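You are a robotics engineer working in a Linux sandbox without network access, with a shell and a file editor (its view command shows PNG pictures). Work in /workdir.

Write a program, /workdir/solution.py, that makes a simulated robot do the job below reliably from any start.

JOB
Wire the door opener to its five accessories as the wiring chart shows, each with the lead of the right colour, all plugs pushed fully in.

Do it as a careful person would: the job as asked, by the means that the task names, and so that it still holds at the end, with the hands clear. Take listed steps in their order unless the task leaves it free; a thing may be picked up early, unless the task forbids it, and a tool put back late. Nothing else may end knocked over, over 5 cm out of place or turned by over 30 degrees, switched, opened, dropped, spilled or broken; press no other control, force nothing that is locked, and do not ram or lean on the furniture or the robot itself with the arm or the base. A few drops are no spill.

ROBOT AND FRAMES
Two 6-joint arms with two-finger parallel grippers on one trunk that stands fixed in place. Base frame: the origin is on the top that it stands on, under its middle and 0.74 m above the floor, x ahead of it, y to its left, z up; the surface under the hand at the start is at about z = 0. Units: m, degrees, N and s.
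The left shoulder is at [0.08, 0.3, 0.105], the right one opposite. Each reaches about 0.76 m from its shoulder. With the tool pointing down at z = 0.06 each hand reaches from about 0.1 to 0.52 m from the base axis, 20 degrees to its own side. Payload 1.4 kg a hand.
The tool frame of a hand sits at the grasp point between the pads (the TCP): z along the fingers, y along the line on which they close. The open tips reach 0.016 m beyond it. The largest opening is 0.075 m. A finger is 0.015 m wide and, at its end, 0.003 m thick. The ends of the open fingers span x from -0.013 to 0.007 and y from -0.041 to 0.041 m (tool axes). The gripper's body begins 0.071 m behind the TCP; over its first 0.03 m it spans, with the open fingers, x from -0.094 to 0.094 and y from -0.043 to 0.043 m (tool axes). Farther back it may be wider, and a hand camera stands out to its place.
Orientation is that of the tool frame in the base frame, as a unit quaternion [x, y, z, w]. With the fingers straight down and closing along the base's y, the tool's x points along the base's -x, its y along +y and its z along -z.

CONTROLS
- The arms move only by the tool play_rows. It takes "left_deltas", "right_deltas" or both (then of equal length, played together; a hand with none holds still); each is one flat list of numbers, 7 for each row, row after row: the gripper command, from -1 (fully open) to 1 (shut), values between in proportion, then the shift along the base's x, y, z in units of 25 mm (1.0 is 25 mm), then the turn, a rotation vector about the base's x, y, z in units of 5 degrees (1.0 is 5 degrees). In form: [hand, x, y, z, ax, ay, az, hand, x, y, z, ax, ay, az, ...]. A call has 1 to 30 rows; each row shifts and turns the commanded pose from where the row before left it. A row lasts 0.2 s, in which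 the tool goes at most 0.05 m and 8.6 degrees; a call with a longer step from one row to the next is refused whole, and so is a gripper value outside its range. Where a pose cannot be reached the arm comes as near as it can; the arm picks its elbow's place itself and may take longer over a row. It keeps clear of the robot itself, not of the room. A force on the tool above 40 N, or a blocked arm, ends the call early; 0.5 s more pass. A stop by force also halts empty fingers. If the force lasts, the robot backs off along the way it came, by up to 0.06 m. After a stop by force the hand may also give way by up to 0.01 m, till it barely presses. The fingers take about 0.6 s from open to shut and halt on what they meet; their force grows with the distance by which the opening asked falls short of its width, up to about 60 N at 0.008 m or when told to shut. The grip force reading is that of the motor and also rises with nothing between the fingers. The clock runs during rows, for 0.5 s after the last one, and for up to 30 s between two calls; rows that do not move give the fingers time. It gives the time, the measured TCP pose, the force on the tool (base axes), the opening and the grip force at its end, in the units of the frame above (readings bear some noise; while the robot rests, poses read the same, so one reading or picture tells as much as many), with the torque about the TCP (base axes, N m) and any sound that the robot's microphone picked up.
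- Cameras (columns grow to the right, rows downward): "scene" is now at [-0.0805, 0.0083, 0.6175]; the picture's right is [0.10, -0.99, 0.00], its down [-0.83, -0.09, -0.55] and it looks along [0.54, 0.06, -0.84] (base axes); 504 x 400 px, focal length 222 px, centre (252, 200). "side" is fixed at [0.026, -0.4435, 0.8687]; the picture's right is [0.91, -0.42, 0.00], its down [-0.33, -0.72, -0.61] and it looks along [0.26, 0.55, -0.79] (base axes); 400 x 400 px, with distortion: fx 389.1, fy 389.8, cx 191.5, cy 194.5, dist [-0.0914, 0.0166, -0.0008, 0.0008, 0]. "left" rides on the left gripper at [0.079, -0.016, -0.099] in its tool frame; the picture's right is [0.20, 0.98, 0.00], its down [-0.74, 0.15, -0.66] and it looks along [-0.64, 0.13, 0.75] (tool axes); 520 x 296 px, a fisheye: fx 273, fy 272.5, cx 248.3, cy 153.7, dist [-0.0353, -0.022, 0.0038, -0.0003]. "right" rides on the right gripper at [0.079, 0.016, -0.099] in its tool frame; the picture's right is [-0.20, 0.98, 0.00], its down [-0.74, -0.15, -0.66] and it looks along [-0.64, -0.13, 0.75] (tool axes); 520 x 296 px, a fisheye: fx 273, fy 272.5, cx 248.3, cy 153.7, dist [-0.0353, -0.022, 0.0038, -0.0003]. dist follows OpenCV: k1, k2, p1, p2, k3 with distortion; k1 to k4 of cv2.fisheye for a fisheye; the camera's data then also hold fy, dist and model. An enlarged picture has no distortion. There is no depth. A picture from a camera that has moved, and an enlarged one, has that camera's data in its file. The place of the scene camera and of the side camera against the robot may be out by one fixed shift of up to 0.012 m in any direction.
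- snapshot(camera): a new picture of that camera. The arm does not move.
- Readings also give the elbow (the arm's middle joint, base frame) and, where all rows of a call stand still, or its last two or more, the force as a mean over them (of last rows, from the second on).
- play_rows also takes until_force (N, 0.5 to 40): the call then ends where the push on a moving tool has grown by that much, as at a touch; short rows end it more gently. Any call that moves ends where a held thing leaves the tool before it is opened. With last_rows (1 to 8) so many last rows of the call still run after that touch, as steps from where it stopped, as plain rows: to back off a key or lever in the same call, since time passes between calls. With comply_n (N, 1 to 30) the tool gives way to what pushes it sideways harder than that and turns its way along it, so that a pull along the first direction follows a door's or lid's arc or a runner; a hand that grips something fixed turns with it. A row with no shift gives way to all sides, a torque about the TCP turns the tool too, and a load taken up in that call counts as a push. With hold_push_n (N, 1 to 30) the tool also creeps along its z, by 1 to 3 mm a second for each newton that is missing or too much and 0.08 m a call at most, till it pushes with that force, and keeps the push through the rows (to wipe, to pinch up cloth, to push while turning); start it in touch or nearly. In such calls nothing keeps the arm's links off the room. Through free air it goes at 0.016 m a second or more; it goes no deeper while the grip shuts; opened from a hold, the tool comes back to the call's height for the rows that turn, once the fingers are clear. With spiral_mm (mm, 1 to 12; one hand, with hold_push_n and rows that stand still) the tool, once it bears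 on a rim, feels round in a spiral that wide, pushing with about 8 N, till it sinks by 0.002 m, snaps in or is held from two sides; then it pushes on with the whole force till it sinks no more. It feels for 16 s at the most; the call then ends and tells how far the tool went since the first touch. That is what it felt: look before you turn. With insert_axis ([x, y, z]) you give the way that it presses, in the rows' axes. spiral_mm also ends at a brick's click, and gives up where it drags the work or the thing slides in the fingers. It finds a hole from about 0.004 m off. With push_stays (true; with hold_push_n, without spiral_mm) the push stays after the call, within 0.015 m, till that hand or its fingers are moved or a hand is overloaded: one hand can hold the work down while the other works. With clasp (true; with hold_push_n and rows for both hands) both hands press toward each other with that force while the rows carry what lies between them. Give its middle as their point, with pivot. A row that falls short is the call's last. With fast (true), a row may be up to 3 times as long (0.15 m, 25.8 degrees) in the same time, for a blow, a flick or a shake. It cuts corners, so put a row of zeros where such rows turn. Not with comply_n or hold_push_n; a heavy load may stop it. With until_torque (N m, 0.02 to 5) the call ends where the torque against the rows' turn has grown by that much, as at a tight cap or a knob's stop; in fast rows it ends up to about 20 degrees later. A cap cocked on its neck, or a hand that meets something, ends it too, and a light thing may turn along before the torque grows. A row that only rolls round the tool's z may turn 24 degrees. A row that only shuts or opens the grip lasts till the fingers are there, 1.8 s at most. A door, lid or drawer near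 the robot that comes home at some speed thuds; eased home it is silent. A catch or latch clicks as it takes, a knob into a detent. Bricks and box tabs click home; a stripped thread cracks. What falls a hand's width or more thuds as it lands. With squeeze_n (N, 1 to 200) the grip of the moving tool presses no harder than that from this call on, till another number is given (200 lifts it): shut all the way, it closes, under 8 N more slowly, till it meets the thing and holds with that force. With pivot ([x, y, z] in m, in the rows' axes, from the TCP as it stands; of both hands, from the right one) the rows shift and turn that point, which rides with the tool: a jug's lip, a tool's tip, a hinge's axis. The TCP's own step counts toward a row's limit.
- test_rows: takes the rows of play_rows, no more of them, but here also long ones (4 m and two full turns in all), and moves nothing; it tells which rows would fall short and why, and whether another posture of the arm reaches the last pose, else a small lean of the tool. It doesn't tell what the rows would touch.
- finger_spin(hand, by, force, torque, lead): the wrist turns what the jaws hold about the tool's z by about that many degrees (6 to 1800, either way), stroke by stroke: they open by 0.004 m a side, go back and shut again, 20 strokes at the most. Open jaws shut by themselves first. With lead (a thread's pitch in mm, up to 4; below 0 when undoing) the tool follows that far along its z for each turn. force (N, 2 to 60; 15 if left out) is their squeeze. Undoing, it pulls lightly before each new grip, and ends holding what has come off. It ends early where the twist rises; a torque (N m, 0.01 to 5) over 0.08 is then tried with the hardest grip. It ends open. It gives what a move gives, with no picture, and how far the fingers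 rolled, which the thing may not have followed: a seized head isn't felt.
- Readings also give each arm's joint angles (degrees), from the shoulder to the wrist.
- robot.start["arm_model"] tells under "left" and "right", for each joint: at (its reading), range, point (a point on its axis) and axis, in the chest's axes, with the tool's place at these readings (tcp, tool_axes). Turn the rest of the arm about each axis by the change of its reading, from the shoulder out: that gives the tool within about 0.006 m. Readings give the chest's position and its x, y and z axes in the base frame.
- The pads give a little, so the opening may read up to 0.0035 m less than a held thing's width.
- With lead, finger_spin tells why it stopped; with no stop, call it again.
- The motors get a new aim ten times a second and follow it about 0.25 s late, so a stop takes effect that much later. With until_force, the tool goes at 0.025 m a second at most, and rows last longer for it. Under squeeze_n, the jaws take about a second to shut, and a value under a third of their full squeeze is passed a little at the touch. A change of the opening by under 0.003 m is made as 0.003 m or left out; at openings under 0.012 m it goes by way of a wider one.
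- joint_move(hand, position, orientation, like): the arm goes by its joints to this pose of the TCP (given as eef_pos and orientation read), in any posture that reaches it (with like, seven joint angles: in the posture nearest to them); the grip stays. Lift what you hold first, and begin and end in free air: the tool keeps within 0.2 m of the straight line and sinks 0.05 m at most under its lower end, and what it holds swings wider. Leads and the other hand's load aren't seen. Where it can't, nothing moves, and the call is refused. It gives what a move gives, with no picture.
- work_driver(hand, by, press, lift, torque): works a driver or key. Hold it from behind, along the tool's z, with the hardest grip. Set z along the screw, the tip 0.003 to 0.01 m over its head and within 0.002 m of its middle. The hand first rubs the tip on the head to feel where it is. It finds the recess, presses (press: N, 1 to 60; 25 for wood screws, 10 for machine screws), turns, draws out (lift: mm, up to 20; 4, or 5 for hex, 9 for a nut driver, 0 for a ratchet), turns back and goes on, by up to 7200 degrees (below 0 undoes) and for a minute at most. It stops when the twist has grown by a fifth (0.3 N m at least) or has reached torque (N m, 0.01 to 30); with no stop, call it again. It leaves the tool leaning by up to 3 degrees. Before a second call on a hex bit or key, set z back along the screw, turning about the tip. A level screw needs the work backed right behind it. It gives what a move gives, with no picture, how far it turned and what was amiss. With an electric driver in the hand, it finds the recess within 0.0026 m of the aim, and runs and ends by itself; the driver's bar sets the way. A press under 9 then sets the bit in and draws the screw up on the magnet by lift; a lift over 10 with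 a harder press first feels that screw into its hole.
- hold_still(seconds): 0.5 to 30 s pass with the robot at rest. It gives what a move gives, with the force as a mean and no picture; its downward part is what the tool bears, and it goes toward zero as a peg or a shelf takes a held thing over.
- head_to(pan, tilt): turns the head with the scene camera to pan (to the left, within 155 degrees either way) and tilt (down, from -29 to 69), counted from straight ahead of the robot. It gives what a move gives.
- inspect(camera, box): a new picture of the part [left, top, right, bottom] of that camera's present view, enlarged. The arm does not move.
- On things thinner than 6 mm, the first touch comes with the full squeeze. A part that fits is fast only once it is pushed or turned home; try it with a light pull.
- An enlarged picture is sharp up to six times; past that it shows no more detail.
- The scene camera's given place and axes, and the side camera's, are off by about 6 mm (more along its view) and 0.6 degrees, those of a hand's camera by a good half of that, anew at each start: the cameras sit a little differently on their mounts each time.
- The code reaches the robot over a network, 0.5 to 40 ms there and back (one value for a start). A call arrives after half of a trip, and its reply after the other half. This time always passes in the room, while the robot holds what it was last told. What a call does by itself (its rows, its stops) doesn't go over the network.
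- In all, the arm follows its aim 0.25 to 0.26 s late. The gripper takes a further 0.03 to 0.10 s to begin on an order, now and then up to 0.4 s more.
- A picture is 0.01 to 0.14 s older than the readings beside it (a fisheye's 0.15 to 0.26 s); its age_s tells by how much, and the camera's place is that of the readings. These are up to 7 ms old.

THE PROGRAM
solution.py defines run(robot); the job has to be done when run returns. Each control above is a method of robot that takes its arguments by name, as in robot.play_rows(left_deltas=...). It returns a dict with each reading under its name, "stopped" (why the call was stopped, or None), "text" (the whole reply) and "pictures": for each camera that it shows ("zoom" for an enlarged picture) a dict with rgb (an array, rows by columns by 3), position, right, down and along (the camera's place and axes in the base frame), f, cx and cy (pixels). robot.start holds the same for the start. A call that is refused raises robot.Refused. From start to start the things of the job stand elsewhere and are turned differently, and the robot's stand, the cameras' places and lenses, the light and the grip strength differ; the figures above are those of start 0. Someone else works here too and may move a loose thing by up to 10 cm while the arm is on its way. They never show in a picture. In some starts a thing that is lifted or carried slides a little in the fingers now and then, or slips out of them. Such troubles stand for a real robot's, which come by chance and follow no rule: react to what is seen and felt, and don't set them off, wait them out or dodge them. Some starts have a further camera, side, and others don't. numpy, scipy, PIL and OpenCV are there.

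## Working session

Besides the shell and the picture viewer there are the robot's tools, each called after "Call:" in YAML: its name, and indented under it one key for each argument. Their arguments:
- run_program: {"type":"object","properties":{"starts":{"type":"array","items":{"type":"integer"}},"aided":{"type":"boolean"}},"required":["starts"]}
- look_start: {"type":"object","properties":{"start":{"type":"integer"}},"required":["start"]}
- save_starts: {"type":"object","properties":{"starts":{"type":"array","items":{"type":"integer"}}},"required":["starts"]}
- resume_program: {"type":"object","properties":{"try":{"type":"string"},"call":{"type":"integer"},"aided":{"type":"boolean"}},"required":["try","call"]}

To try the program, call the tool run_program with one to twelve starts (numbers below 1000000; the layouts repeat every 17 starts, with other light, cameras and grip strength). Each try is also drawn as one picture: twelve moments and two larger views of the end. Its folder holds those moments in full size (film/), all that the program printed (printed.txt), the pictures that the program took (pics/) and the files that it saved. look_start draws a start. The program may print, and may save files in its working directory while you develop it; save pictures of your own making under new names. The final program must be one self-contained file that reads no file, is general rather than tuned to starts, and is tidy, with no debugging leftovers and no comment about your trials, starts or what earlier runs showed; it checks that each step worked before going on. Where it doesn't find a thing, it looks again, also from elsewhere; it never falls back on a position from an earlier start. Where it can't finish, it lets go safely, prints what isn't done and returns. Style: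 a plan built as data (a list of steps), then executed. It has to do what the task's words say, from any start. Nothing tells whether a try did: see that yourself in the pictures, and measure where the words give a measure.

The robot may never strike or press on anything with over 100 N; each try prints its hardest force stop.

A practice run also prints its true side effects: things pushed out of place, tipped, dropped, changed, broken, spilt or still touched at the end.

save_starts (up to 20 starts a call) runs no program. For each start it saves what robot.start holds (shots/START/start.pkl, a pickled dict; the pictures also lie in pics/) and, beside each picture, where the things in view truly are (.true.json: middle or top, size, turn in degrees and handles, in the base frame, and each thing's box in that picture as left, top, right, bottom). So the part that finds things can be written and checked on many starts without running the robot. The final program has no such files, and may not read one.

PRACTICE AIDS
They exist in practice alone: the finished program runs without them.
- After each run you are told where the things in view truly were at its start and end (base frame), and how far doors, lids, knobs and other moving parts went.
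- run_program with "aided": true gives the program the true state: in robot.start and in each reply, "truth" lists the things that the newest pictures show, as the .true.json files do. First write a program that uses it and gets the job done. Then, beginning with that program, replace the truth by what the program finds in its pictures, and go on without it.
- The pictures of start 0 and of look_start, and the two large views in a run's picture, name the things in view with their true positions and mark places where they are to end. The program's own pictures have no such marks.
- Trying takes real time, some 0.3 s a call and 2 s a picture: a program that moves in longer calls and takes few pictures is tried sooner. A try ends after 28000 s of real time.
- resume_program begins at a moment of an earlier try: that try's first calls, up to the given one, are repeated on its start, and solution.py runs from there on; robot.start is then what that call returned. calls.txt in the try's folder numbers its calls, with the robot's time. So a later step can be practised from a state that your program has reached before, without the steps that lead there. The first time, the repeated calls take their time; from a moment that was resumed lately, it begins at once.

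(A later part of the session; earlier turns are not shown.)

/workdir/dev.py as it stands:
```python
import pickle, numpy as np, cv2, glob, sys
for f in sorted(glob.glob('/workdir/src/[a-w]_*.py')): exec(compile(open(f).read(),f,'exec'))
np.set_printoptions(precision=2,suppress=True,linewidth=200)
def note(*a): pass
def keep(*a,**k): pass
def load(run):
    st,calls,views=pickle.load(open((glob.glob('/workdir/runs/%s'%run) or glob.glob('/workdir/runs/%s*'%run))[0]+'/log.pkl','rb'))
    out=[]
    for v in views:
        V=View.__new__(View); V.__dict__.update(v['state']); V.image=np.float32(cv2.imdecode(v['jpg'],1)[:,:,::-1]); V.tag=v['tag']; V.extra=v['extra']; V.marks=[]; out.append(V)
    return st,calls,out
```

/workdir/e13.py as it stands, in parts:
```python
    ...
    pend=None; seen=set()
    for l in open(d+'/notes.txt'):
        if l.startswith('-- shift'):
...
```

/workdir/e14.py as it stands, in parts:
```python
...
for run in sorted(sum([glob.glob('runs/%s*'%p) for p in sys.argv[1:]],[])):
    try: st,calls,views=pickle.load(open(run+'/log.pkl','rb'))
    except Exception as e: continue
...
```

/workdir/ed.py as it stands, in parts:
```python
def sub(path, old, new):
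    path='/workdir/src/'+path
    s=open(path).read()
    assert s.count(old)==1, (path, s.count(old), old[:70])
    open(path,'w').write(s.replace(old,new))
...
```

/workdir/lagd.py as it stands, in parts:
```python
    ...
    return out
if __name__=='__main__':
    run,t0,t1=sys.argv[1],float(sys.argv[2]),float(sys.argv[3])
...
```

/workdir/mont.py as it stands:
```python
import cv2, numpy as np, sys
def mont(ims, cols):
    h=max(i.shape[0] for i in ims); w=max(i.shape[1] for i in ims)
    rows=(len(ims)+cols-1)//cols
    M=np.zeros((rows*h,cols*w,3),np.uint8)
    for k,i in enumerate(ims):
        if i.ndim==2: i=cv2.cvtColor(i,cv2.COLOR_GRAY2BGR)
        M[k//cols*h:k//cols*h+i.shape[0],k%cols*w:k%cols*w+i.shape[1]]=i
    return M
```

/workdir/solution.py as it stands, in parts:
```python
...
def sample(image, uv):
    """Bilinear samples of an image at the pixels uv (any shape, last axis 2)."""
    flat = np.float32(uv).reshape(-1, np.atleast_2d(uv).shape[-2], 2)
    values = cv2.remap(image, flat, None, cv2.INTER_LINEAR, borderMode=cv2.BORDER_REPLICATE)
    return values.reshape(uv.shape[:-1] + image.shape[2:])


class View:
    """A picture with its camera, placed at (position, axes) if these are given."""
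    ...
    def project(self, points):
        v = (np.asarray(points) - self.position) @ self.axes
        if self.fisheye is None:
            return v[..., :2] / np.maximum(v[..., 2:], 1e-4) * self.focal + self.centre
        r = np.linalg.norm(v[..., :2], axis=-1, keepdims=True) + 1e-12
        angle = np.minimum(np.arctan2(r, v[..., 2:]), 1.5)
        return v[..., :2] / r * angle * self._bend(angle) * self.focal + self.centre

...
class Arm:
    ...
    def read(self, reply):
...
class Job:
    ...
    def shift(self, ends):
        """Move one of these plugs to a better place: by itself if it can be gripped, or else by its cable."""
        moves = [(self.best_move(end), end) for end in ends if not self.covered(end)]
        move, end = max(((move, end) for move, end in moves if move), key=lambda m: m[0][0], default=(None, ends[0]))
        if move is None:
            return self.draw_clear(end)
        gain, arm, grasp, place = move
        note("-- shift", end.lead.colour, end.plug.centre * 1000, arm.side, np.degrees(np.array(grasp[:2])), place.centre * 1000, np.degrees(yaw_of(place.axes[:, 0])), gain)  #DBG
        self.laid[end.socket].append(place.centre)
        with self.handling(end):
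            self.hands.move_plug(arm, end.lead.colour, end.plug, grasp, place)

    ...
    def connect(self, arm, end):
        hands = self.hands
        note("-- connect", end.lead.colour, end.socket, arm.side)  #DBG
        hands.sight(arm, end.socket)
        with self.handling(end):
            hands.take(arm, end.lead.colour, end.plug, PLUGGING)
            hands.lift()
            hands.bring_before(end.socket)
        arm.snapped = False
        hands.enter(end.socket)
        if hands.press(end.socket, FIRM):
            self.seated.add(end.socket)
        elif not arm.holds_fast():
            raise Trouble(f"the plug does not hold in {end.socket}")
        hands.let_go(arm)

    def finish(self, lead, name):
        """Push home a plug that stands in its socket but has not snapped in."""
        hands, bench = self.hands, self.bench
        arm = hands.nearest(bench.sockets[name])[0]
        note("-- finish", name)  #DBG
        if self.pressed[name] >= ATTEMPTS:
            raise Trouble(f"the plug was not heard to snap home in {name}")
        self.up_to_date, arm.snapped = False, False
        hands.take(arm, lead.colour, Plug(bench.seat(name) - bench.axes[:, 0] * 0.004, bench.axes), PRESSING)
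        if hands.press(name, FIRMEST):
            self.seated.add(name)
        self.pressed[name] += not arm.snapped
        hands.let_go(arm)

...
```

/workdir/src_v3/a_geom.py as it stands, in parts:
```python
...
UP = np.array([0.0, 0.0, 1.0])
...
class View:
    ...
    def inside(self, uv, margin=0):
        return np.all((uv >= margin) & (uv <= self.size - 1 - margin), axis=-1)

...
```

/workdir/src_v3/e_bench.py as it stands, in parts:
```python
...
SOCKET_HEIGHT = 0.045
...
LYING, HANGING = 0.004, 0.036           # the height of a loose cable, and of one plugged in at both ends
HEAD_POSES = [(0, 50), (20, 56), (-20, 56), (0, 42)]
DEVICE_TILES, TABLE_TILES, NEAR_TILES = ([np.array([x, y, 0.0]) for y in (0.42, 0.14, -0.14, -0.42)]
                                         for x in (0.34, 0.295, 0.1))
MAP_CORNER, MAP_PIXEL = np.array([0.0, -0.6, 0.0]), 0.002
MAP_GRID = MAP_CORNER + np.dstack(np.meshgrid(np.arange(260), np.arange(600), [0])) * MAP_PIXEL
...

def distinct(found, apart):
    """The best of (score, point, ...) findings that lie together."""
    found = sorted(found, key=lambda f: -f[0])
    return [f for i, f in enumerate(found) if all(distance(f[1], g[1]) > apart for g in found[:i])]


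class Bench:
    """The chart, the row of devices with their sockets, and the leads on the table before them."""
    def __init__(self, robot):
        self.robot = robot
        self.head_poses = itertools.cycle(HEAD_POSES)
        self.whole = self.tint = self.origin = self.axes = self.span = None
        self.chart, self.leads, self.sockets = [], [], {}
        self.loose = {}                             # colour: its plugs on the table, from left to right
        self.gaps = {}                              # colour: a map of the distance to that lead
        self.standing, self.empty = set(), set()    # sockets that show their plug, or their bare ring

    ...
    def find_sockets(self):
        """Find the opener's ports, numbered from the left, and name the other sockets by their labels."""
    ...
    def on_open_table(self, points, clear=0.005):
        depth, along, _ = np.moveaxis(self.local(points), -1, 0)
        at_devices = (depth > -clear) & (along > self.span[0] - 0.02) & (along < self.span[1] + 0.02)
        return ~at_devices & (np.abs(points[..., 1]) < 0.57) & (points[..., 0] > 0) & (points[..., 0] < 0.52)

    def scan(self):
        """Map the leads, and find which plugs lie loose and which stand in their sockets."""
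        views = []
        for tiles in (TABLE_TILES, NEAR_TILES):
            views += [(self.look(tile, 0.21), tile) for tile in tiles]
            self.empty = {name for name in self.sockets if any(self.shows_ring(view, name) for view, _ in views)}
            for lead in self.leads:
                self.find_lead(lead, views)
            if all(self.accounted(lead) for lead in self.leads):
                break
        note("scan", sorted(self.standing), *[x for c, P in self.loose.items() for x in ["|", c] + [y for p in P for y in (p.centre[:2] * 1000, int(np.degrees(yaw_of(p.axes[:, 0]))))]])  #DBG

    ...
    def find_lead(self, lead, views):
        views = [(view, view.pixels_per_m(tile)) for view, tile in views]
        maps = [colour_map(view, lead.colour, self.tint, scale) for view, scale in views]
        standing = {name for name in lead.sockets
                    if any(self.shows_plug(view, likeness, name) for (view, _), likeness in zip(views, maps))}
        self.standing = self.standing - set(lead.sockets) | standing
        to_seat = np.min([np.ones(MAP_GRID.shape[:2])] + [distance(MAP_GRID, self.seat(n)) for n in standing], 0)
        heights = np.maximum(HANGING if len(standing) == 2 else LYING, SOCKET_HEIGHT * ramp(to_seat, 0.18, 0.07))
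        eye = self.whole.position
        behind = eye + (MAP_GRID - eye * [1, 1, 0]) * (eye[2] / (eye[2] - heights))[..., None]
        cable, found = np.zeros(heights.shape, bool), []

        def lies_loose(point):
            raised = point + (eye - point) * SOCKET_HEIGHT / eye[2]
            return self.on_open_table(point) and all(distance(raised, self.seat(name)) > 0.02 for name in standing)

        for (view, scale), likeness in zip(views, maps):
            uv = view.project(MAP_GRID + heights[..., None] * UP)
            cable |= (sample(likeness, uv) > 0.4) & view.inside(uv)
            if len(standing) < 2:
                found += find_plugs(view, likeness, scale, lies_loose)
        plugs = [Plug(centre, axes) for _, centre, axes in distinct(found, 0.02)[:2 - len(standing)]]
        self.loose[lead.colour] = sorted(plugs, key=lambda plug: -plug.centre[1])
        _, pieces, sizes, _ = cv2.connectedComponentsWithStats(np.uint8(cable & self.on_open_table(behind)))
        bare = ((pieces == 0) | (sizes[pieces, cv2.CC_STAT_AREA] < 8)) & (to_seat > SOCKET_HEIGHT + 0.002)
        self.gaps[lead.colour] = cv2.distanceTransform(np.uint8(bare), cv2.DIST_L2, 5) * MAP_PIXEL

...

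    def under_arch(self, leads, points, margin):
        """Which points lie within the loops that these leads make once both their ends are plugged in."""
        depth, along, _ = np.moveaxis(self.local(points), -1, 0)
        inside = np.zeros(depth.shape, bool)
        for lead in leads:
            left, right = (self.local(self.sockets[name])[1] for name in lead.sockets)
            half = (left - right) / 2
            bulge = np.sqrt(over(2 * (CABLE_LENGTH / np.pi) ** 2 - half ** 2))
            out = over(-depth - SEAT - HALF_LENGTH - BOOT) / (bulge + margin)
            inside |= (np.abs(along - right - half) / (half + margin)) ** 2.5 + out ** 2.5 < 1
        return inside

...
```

```bash
cd /workdir && cat > sc.py <<'EOF'
# sc.py RUN [first last]: the scans of a run as top-down mosaics, one per scan, with the step that followed
import sys,pickle,re,numpy as np,cv2
import solution as S
from mont import mont
run='runs/'+sys.argv[1]
st,calls,views=pickle.load(open(run+'/log.pkl','rb'))
lines=open(run+'/notes.txt').read().split('\n')
scans=[];cur=[]
for i,l in enumerate(lines):
    m=re.match(r'\s*\[view (\d+)\] scene',l)
    if m: cur.append(int(m.group(1)))
    elif l.startswith('scan'):
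        nxt=next((x for x in lines[i+1:] if x.startswith(('-- shift','-- draw','-- connect','-- finish','-- lift','scan'))),'')
        if not nxt.startswith('scan'): scans.append((cur[-8:] if len(cur)==8 else cur[-4:],nxt))
        cur=[]
a,b=(int(sys.argv[2]),int(sys.argv[3])) if len(sys.argv)>3 else (0,99)
px=0.002 if min(b,len(scans)-1)-a>5 else 0.00135
X,Y=np.meshgrid(np.arange(0.45,0.08,-px),np.arange(0.5,-0.5,-px),indexing='ij')
P=np.dstack([X,Y,np.full_like(X,0.005)])
ims=[]
for n,(ks,nxt) in enumerate(scans):
    if not a<=n<=b: continue
    out=np.zeros(X.shape+(3,),np.uint8);best=np.full(X.shape,9.0)
    for k in ks:
        v=views[k];view=S.View.__new__(S.View);view.__dict__.update(v['state']);img=cv2.imdecode(v['jpg'],1)
        uv=view.project(P);d=np.abs(uv/view.size-0.5).max(-1);ok=(d<0.5)&(d<best)
        out[ok]=S.sample(img,uv)[ok];best[ok]=d[ok]
    nums=[[float(x) for x in g.split()] for g in re.findall(r'\[([-\d. ]+)\]',nxt)]
    to=lambda p:(int((0.5-p[1]/1000)/px),int((0.45-p[0]/1000)/px))
    if nxt.startswith('-- shift'): cv2.arrowedLine(out,to(nums[0]),to(nums[2]),(0,255,0),1,cv2.LINE_AA,0,0.1)
    if nxt.startswith('-- draw'): cv2.arrowedLine(out,to(nums[2]),to(np.add(nums[2],nums[3])),(255,255,0),1,cv2.LINE_AA,0,0.1)
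    cv2.putText(out,'%d %s'%(n,re.sub(r'\[.*?\]','',nxt[3:])[:34]),(3,out.shape[0]-5),0,0.45,(0,0,0),1,cv2.LINE_AA)
    ims.append(out)
cv2.imwrite('v/a.png',mont(ims,3 if px==0.002 else 2));print(len(scans))
EOF
python3 sc.py 024_start8 0 23
```

```text
27
```

View /workdir/v/a.png

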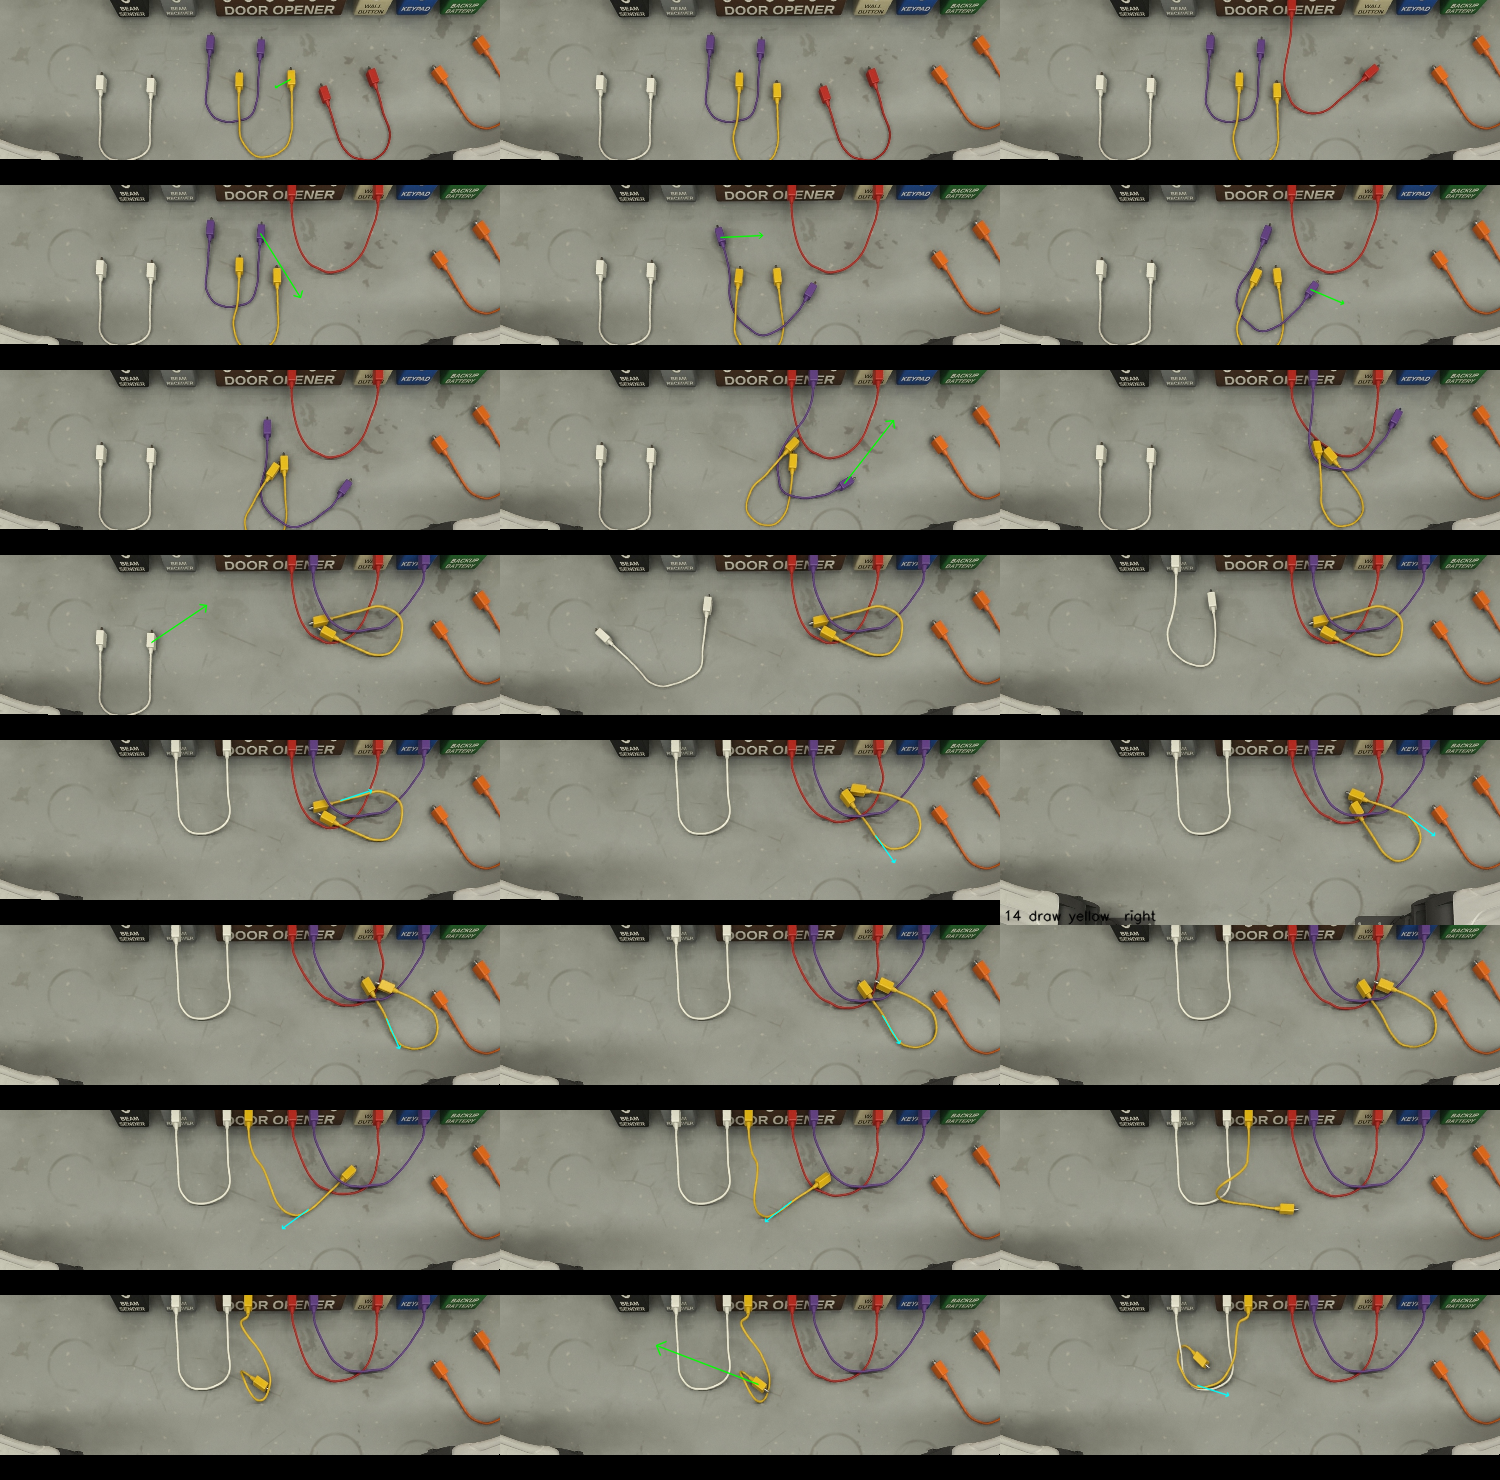

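```bash
cd /workdir && sed -i 's/(3,out.shape\[0\]-5),0,0.45,(0,0,0)/(3,out.shape[0]-5),0,0.45,(0,255,255)/' sc.py && python3 sc.py 024_start7 0 35 && cp v/a.png v/b.png && python3 sc.py 024_start9 0 20
```

```text
37
19
```

View /workdir/v/b.png

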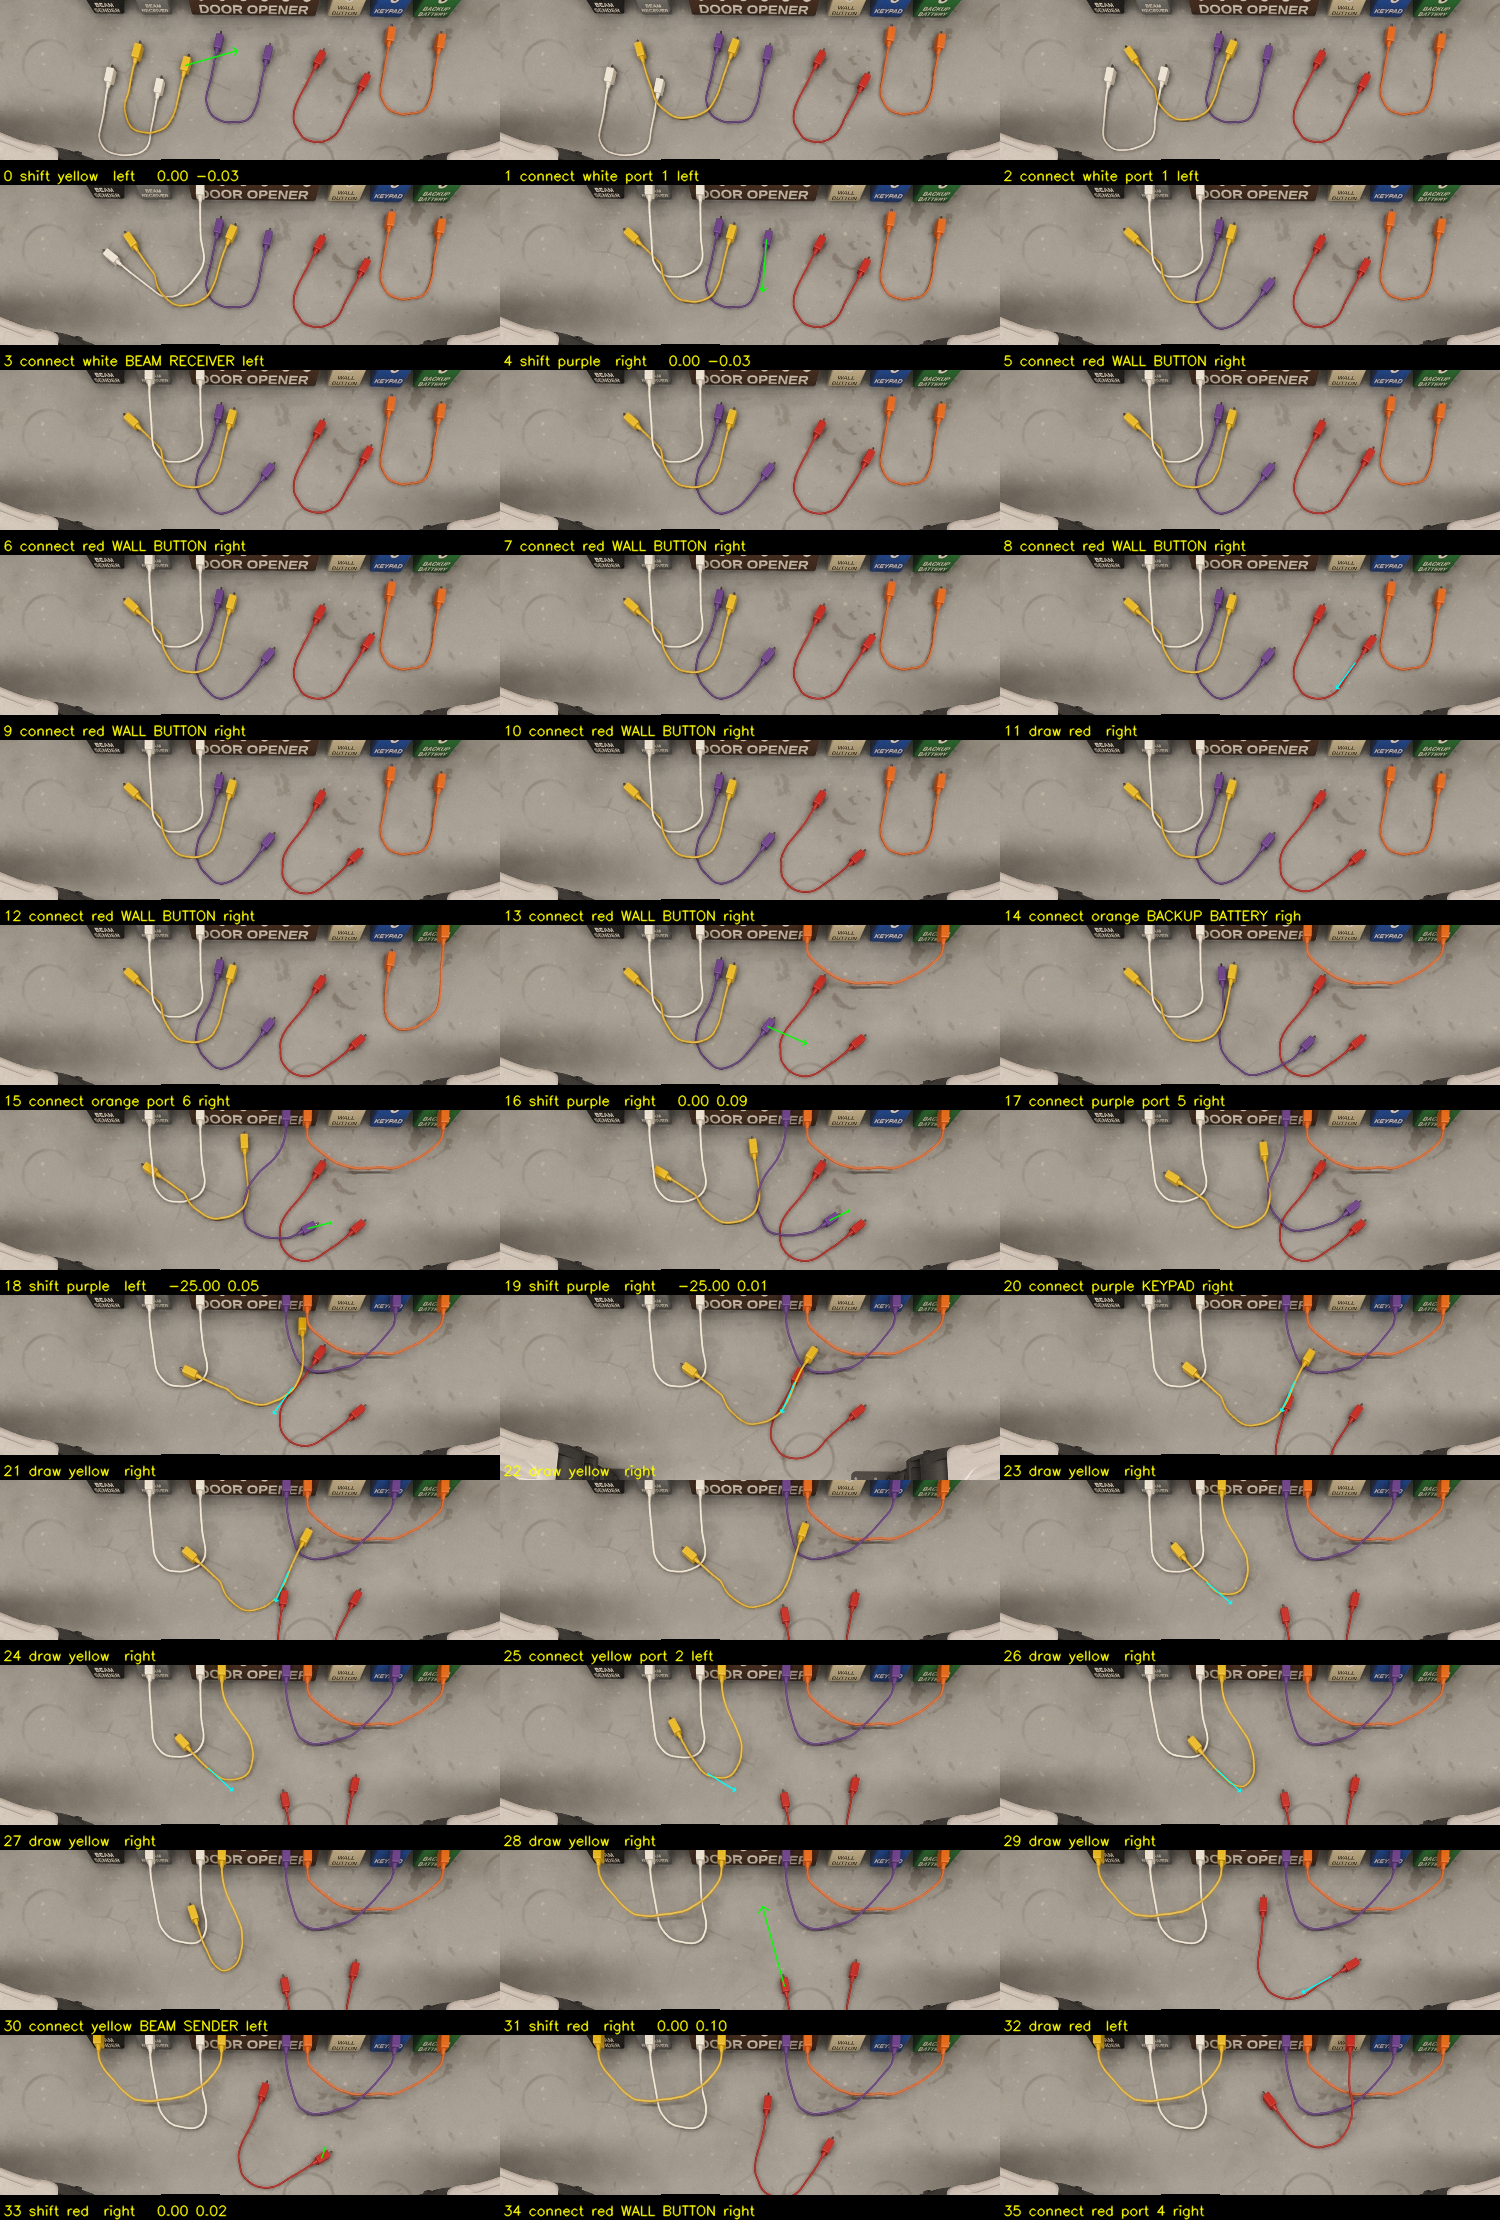

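View /workdir/v/a.png

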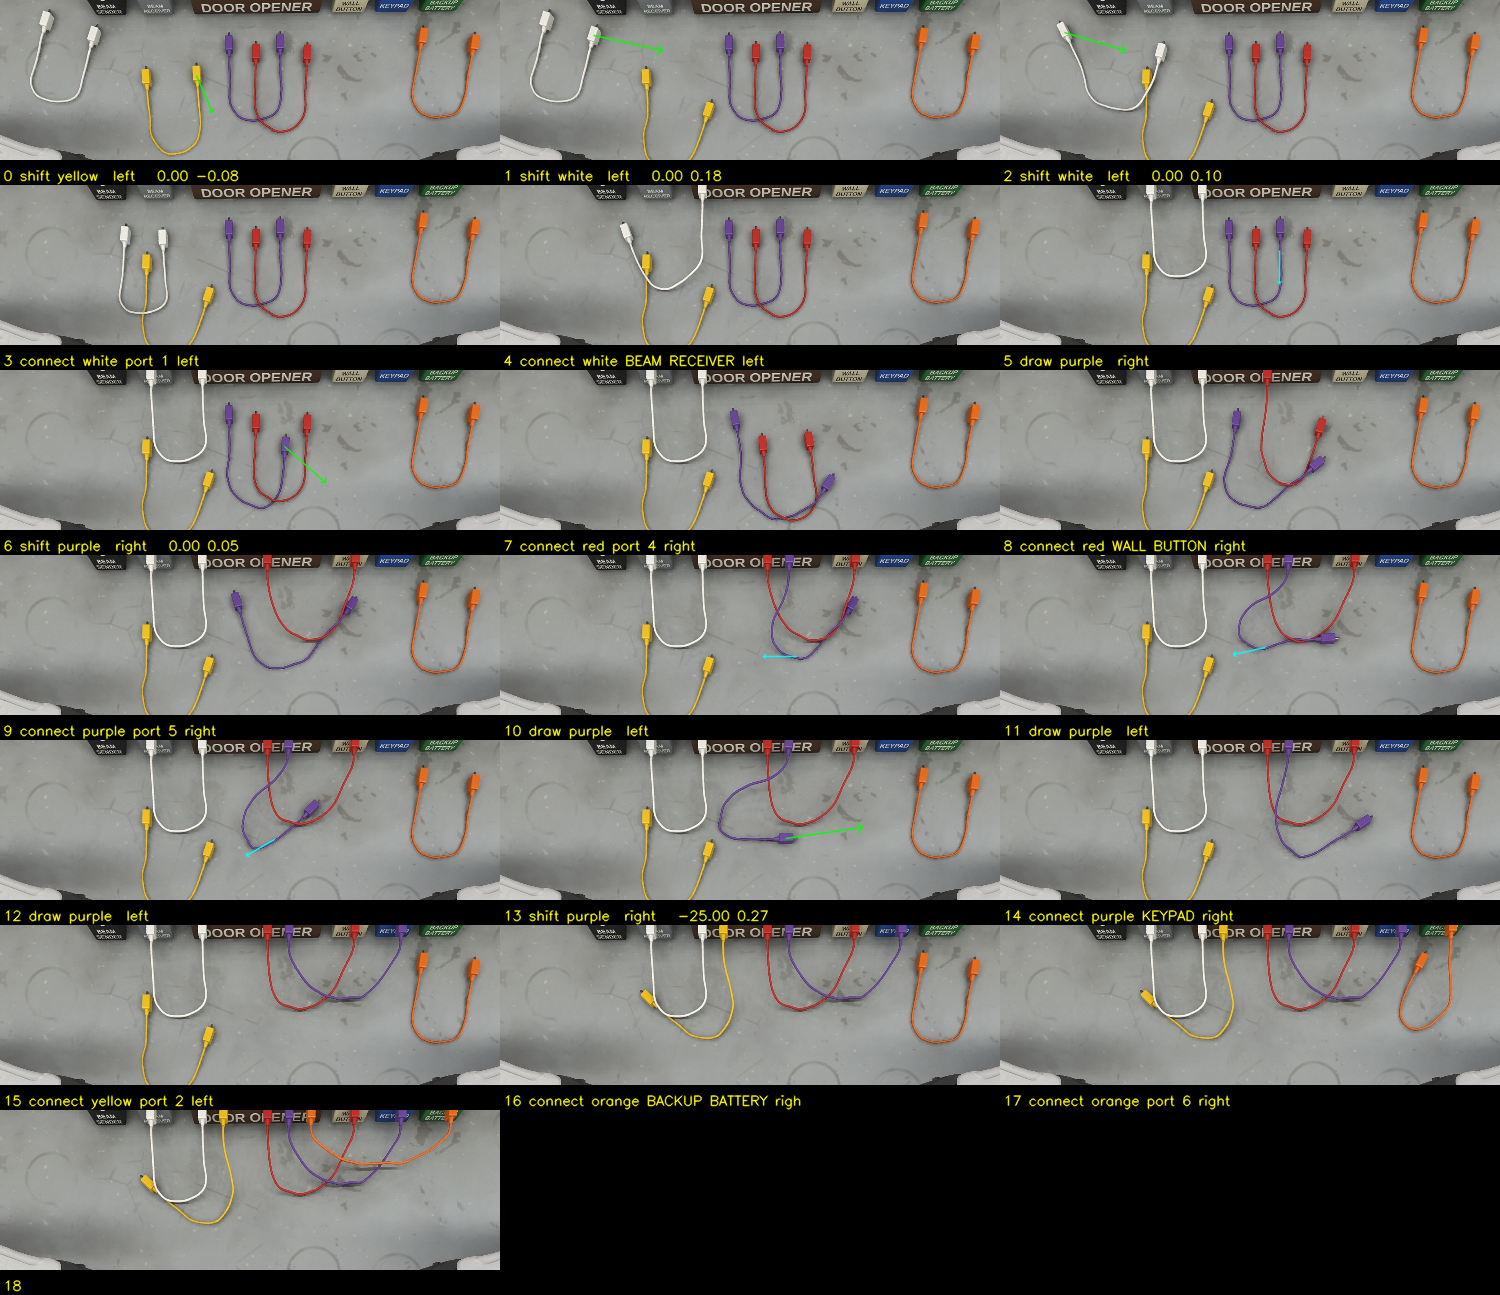

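```bash
cd /workdir && cat t12.py | head -70; ls shots | head -30
```

```text
from dev import *
import dev,time,json
from maps import COL
from mont import *
class R:
    def test_rows(self,**k): return {"text":""}
class REC: time=0
dev.REC=REC
ims=[]
S=520
def px(p): return (int((0.5-p[1])*S),int((0.46-p[0])*S))
def curve(p,q):
    t=np.linspace(0,1,60)[:,None]; a,b=p.centre-p.axes[:,0]*0.024,q.centre-q.axes[:,0]*0.024
    for k in np.arange(0.02,0.3,0.005):
        B=(1-t)**3*a+3*t*(1-t)**2*(a-p.axes[:,0]*k)+3*t*t*(1-t)*(b-q.axes[:,0]*k)+t**3*b
        if np.linalg.norm(np.diff(B,axis=0),axis=1).sum()>0.32: break
    return np.vstack([p.centre+p.axes[:,0]*0.014,B,q.centre+q.axes[:,0]*0.014])
for s in map(int,sys.argv[1:]):
    st,calls,V=load('01[45]_start%d'%s)
    r=R(); r.start=st; job=Job(r); b=job.bench
    tiles=[v for v in V if v.tag=='tile']
    if len(tiles)!=4: print(s,len(tiles)); 
    it=itertools.cycle(tiles); b.look=lambda p,h: next(it); b.whole=tiles[0]
    b.chart=[(1,'white','BEAM RECEIVER'),(2,'yellow','BEAM SENDER'),(4,'red','WALL BUTTON'),(5,'purple','KEYPAD'),(6,'orange','BACKUP BATTERY')]
    b.find_sockets()
    table=np.array(list(itertools.product(np.linspace(0.2, 0.38, 20), np.linspace(0.0, 0.25, 30), [0]))); t=np.median(sample(tiles[1].image,tiles[1].project(table)),0); b.tint=t/t.mean()
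    b.scan(); 0 and print(s,"standing",b.standing,"not empty",set(b.sockets)-b.empty,[round(float(max([x[0] for v in tiles if v.inside(v.project(p),20) for x in find_rings(v,p,b.axes,(-0.02,0.02),(-0.02,0.02))]+[0])),2) for p in b.sockets.values()], b.sockets["port 1"]); b.standing=set(); b.empty=set()
    im=np.full((int(0.42*S),S,3),110,np.uint8)
    for y in (0.3,-0.3,0): cv2.circle(im,px((0.08*(y!=0),y)),int(0.04*S),(60,60,60),-1)
    P={l:list(b.loose[l.colour]) for l in b.leads}
    if any(len(p)!=2 for p in P.values()): print(s,'MISSING'); continue
    for l in b.leads:
        for n in l.sockets: cv2.circle(im,px(b.sockets[n]),4,COL[l.colour],-1)
        cv2.polylines(im,[np.int32([px(q) for q in curve(*P[l])])],False,COL[l.colour],1,cv2.LINE_AA)
        for p in P[l]: cv2.line(im,px(p.centre-p.axes[:,0]*0.012),px(p.centre+p.axes[:,0]*0.012),COL[l.colour],6)
    log=[]
    def scan():
        for l in b.leads:
            b.loose[l.colour]=[p for p in P[l] if p.centre[2]<0.03]
            m=np.ones(MAP_GRID.shape[:2],np.uint8); cv2.polylines(m,[np.int32((curve(*P[l])-MAP_CORNER)[:,:2]/MAP_PIXEL)],False,0,2)
            b.gaps[l.colour]=cv2.distanceTransform(m,cv2.DIST_L2,5)*MAP_PIXEL
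    b.scan=scan; job.hands.park=lambda a: None; job.hands.recover=lambda: None
    def put(colour,plug,new):
        l=[l for l in b.leads if l.colour==colour][0]; i=[p is plug for p in P[l]].index(True); P[l][i]=new
        m=P[l][1-i]; d=distance(m.centre,new.centre)
        if d>0.25 and m.centre[2]<0.03: log.append('DRAG%d'%(d*1000))
    def move_plug(arm,colour,plug,grasp,place):
        put(colour,plug,place); log.append('(%s %s %d)'%(colour[0],arm.side[0],np.degrees(grasp.lean+grasp.turn)))
        cv2.arrowedLine(im,px(plug.centre),px(place.centre),COL[colour],2,cv2.LINE_AA,0,0.1); cv2.line(im,px(place.centre),px(place.centre+place.axes[:,0]*0.025),(0,0,0),2)
    def connect(arm,end):
        put(end.lead.colour,end.plug,Plug(b.seat(end.socket),b.axes)); job.seated.add(end.socket); b.standing.add(end.socket); job.up_to_date=False
        log.append(end.lead.colour[0].upper()+'LR'[end.side<0].lower())
    def draw(end):
        log.append('[draw %s]'%end.lead.colour); job.up_to_date=False; put(end.lead.colour,end.plug,Plug(end.plug.centre-end.plug.axes[:,0]*DRAW,end.plug.axes))
    job.hands.move_plug=move_plug; job.connect=connect; job.draw_clear=draw
    job.up_to_date=True
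    t0=time.time(); f=execute(job,job.wiring())
    print(s,' '.join(log),f,'%.0fs'%(time.time()-t0))
    cv2.putText(im,str(s)+' '+''.join(l.colour[0] for l in job.order),(3,16),0,0.55,(0,255,0),2); ims.append(im)
cv2.imwrite('v/a.png',mont(ims,3))
0
1
10
11
12
13
14
15
16
2
3
4
5
6
7
8
9
```

```bash
cd /workdir && cat dev.py | head -40; ls runs | tr '\n' ' '; cat > t15.py <<'EOF'
from dev import *
from mont import *
px=0.002
X,Y=np.meshgrid(np.arange(0.45,0.08,-px),np.arange(0.5,-0.5,-px),indexing='ij')
P=np.dstack([X,Y,np.full_like(X,0.005)])
ims=[]
for s in range(17):
    try: st,calls,V=load('01[45]_start%d'%s)
    except Exception as e: print(s,e); continue
    out=np.zeros(X.shape+(3,),np.uint8);best=np.full(X.shape,9.0)
    for view in [v for v in V if v.tag=='tile']:
        uv=view.project(P);d=np.abs(uv/view.size-0.5).max(-1);ok=(d<0.5)&(d<best)
        out[ok]=sample(view.image,uv)[ok][:,::-1];best[ok]=d[ok]
    cv2.putText(out,str(s),(3,out.shape[0]-5),0,0.6,(0,255,255),2); ims.append(out)
cv2.imwrite('v/a.png',mont(ims,3))
EOF
python3 t15.py
```

```text
import pickle, numpy as np, cv2, glob, sys
for f in sorted(glob.glob('/workdir/src/[a-w]_*.py')): exec(compile(open(f).read(),f,'exec'))
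np.set_printoptions(precision=2,suppress=True,linewidth=200)
def note(*a): pass
def keep(*a,**k): pass
def load(run):
    st,calls,views=pickle.load(open((glob.glob('/workdir/runs/%s'%run) or glob.glob('/workdir/runs/%s*'%run))[0]+'/log.pkl','rb'))
    out=[]
    for v in views:
        V=View.__new__(View); V.__dict__.update(v['state']); V.image=np.float32(cv2.imdecode(v['jpg'],1)[:,:,::-1]); V.tag=v['tag']; V.extra=v['extra']; V.marks=[]; out.append(V)
    return st,calls,out
002_start0 003_start0 003_start1 004_start0 005_start0 006_start0 006_start17 006_start34 007_start0 008_start0 009_start0 010_start0 011_start0 012_start0 013_start0 014_start10 015_start0 015_start1 015_start12 015_start14 015_start2 015_start3 015_start4 015_start5 015_start6 015_start7 015_start8 015_start9 016_start0 017_start0 018_start0 019_start0 019_start1 019_start2 019_start3 020_start0 021_start0 022_start0 022_start2 022_start3 022_start4 023_start3 023_start4 023_start5 023_start6 024_start10 024_start7 024_start8 024_start9 11 list index out of range
13 list index out of range
15 list index out of range
16 list index out of range
```

View /workdir/v/a.png

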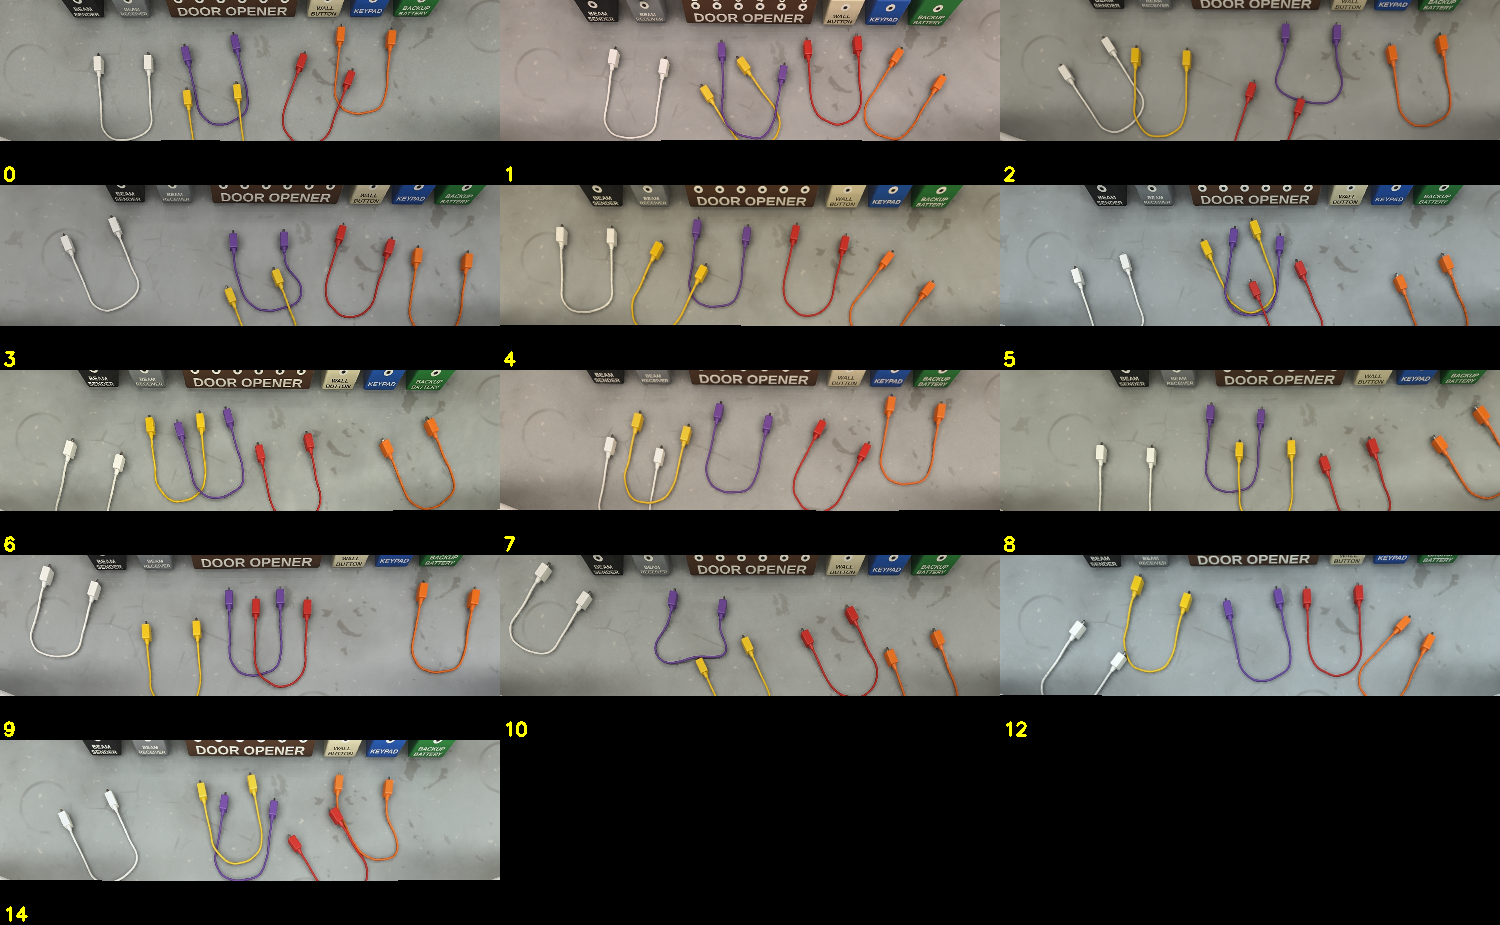

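```bash
cd /workdir && cp -r src src_v4 && cat ed.py && python3 - <<'EOF'
from ed import *
sub(E,'''DEVICE_TILES, TABLE_TILES, NEAR_TILES = ([np.array([x, y, 0.0]) for y in (0.42, 0.14, -0.14, -0.42)]
                                         for x in (0.34, 0.295, 0.1))
''','''DEVICE_TILES = [np.array([0.34, y, 0.0]) for y in (0.42, 0.14, -0.14, -0.42)]
TABLE_TILES = [tile - [0.045, 0, 0] for tile in DEVICE_TILES] + [np.array([0.1, y, 0.0]) for y in (0.14, -0.14)]
CORNER_TILES = [np.array([0.1, y, 0.0]) for y in (0.42, -0.42)]
''')
sub(E,'(TABLE_TILES, NEAR_TILES)','(TABLE_TILES, CORNER_TILES)')
sub(E,'''def distinct(found, apart):''','''def pieces_of(mask):
    """The connected pieces of a mask, numbered from 1, without mere specks."""
    _, pieces, sizes, _ = cv2.connectedComponentsWithStats(np.uint8(mask))
    return np.float32(pieces * (sizes[pieces, cv2.CC_STAT_AREA] >= 10))


def distinct(found, apart):''')
sub(E,'''        self.standing, self.empty = set(), set()''','''        self.pieces = {}                            # colour: a map of the pieces in which that lead shows
        self.standing, self.empty = set(), set()''')
sub(E,'''        cable, found = np.zeros(heights.shape, bool), []
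''','''        levels = MAP_GRID + np.array([heights, np.full_like(heights, LYING)])[..., None] * UP
        (cable, flat), found = np.zeros(levels.shape[:-1], bool), []
''')
sub(E,'''            uv = view.project(MAP_GRID + heights[..., None] * UP)
            cable |= (sample(likeness, uv) > 0.4) & view.inside(uv)
''','''            for mask, uv in zip((cable, flat), view.project(levels)):
                mask |= (sample(likeness, uv) > 0.4) & view.inside(uv)
''')
sub(E,'''        _, pieces, sizes, _ = cv2.connectedComponentsWithStats(np.uint8(cable & self.on_open_table(behind)))
        bare = ((pieces == 0) | (sizes[pieces, cv2.CC_STAT_AREA] < 8)) & (to_seat > SOCKET_HEIGHT + 0.002)
''','''        self.pieces[lead.colour] = pieces_of(flat & self.on_open_table(MAP_GRID))
        bare = (pieces_of(cable & self.on_open_table(behind)) == 0) & (to_seat > SOCKET_HEIGHT + 0.002)
''')
sub(E,'''    def under_arch(self''','''    def crossings(self, lower, upper):
        """The points at which one lead passes under another: there it shows broken in two."""
        pieces, disc = self.pieces[lower.colour], cv2.getStructuringElement(cv2.MORPH_ELLIPSE, (9, 9))
        broken = cv2.dilate(pieces, disc) > cv2.erode(np.where(pieces > 0, pieces, np.inf), disc)
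        return MAP_GRID[broken & (self.pieces[upper.colour] > 0)]

    def under_arch(self''')
EOF
cat > t16.py <<'EOF'
# crossings on recorded scans: t16.py RUN i j k ...
from dev import *
from mont import *
import re
def scans_of(run):
    st,calls,V=load(run)
    lines=open(glob.glob('runs/'+run+'*')[0]+'/notes.txt').read().split('\n')
    first=[];out=[];cur=[]
    for i,l in enumerate(lines):
        m=re.match(r'\s*\[view (\d+)\] (scene|tile)',l)
        if m: cur.append(int(m.group(1)))
        elif l.startswith('[(') : first=cur[-4:];cur=[]
        elif l.startswith('scan'):
            nxt=next((x for x in lines[i+1:] if x.startswith(('-- shift','-- draw','-- connect','-- finish','scan'))),'')
            if not nxt.startswith('scan'): out.append([V[k] for k in (cur if len(cur)<=8 else cur[-4:])])
            cur=[]
    if not out: tiles=[v for v in V if v.tag=='tile']; return tiles,[tiles]
    return [V[k] for k in first],out
def bench_of(dev_tiles):
    b=Bench(None); it=itertools.cycle(dev_tiles); b.look=lambda p,h: next(it); b.whole=dev_tiles[0]
    b.chart=[(1,'white','BEAM RECEIVER'),(2,'yellow','BEAM SENDER'),(4,'red','WALL BUTTON'),(5,'purple','KEYPAD'),(6,'orange','BACKUP BATTERY')]
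    assert b.find_sockets()
    table=np.array(list(itertools.product(np.linspace(0.2, 0.38, 20), np.linspace(0.0, 0.25, 30), [0]))); t=np.median(sample(dev_tiles[1].image,dev_tiles[1].project(table)),0); b.tint=t/t.mean()
    return b
def rescan(b,tiles):
    b.whole=tiles[0]
    b.look=lambda p,h: min(tiles,key=lambda v:np.abs(v.project(p)/v.size-0.5).max()); b.scan()
COLS=dict(white=(255,255,255),yellow=(0,255,255),red=(0,0,255),purple=(255,0,160),orange=(0,140,255))
def picture(b,tiles,title,px=0.0015):
    X,Y=np.meshgrid(np.arange(0.42,0.12,-px),np.arange(0.38,-0.38,-px),indexing='ij'); P=np.dstack([X,Y,np.full_like(X,0.004)])
    out=np.zeros(X.shape+(3,),np.uint8);best=np.full(X.shape,9.0)
    for view in tiles:
        uv=view.project(P);d=np.abs(uv/view.size-0.5).max(-1);ok=(d<0.5)&(d<best)
        out[ok]=sample(view.image,uv)[ok][:,::-1];best[ok]=d[ok]
    txt=''
    for lo,up in itertools.permutations(b.leads,2):
        pts=b.crossings(lo,up)
        if len(pts): txt+=' %s/%s%d'%(up.colour[0],lo.colour[0],len(pts))
        for _,p in distinct([(0,p) for p in pts],0.02): cv2.circle(out,(int((0.38-p[1])/px),int((0.42-p[0])/px)),11,COLS[up.colour],1,cv2.LINE_AA)
    cv2.putText(out,title+txt,(3,out.shape[0]-5),0,0.5,(0,255,0),1,cv2.LINE_AA)
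    return out
if __name__=='__main__':
    ims=[]
    for arg in sys.argv[1:]:
        run,_,idx=arg.partition(':')
        d,S_=scans_of(run); b=bench_of(d)
        for i in map(int,(idx or '0').split(',')):
            rescan(b,S_[i]); ims.append(picture(b,S_[i],run[4:]+':%d'%i))
    cv2.imwrite('v/a.png',mont(ims,3))
EOF
time python3 t16.py 015_start0 015_start1 015_start2 015_start3 015_start4 015_start5 015_start6 015_start7 015_start8 015_start9 014_start10 015_start12 015_start14 024_start7:1,4,18,25,28 024_start8:7,9 024_start9:3,8,10,16
```

```text
def sub(path, old, new):
    path='/workdir/src/'+path
    s=open(path).read()
    assert s.count(old)==1, (path, s.count(old), old[:70])
    open(path,'w').write(s.replace(old,new))
def between(path, first, last, new):
    path='/workdir/src/'+path
    s=open(path).read()
    i=s.index(first); j=s.index(last,i) if last else len(s)
    open(path,'w').write(s[:i]+new+s[j:])
A,B,C,D,E,F,Z='a_geom.py b_arm.py c_vision.py d_text.py e_bench.py f_job.py z_dev.py'.split()
real	1m13.062s
user	1m12.170s
sys	0m2.393s
```

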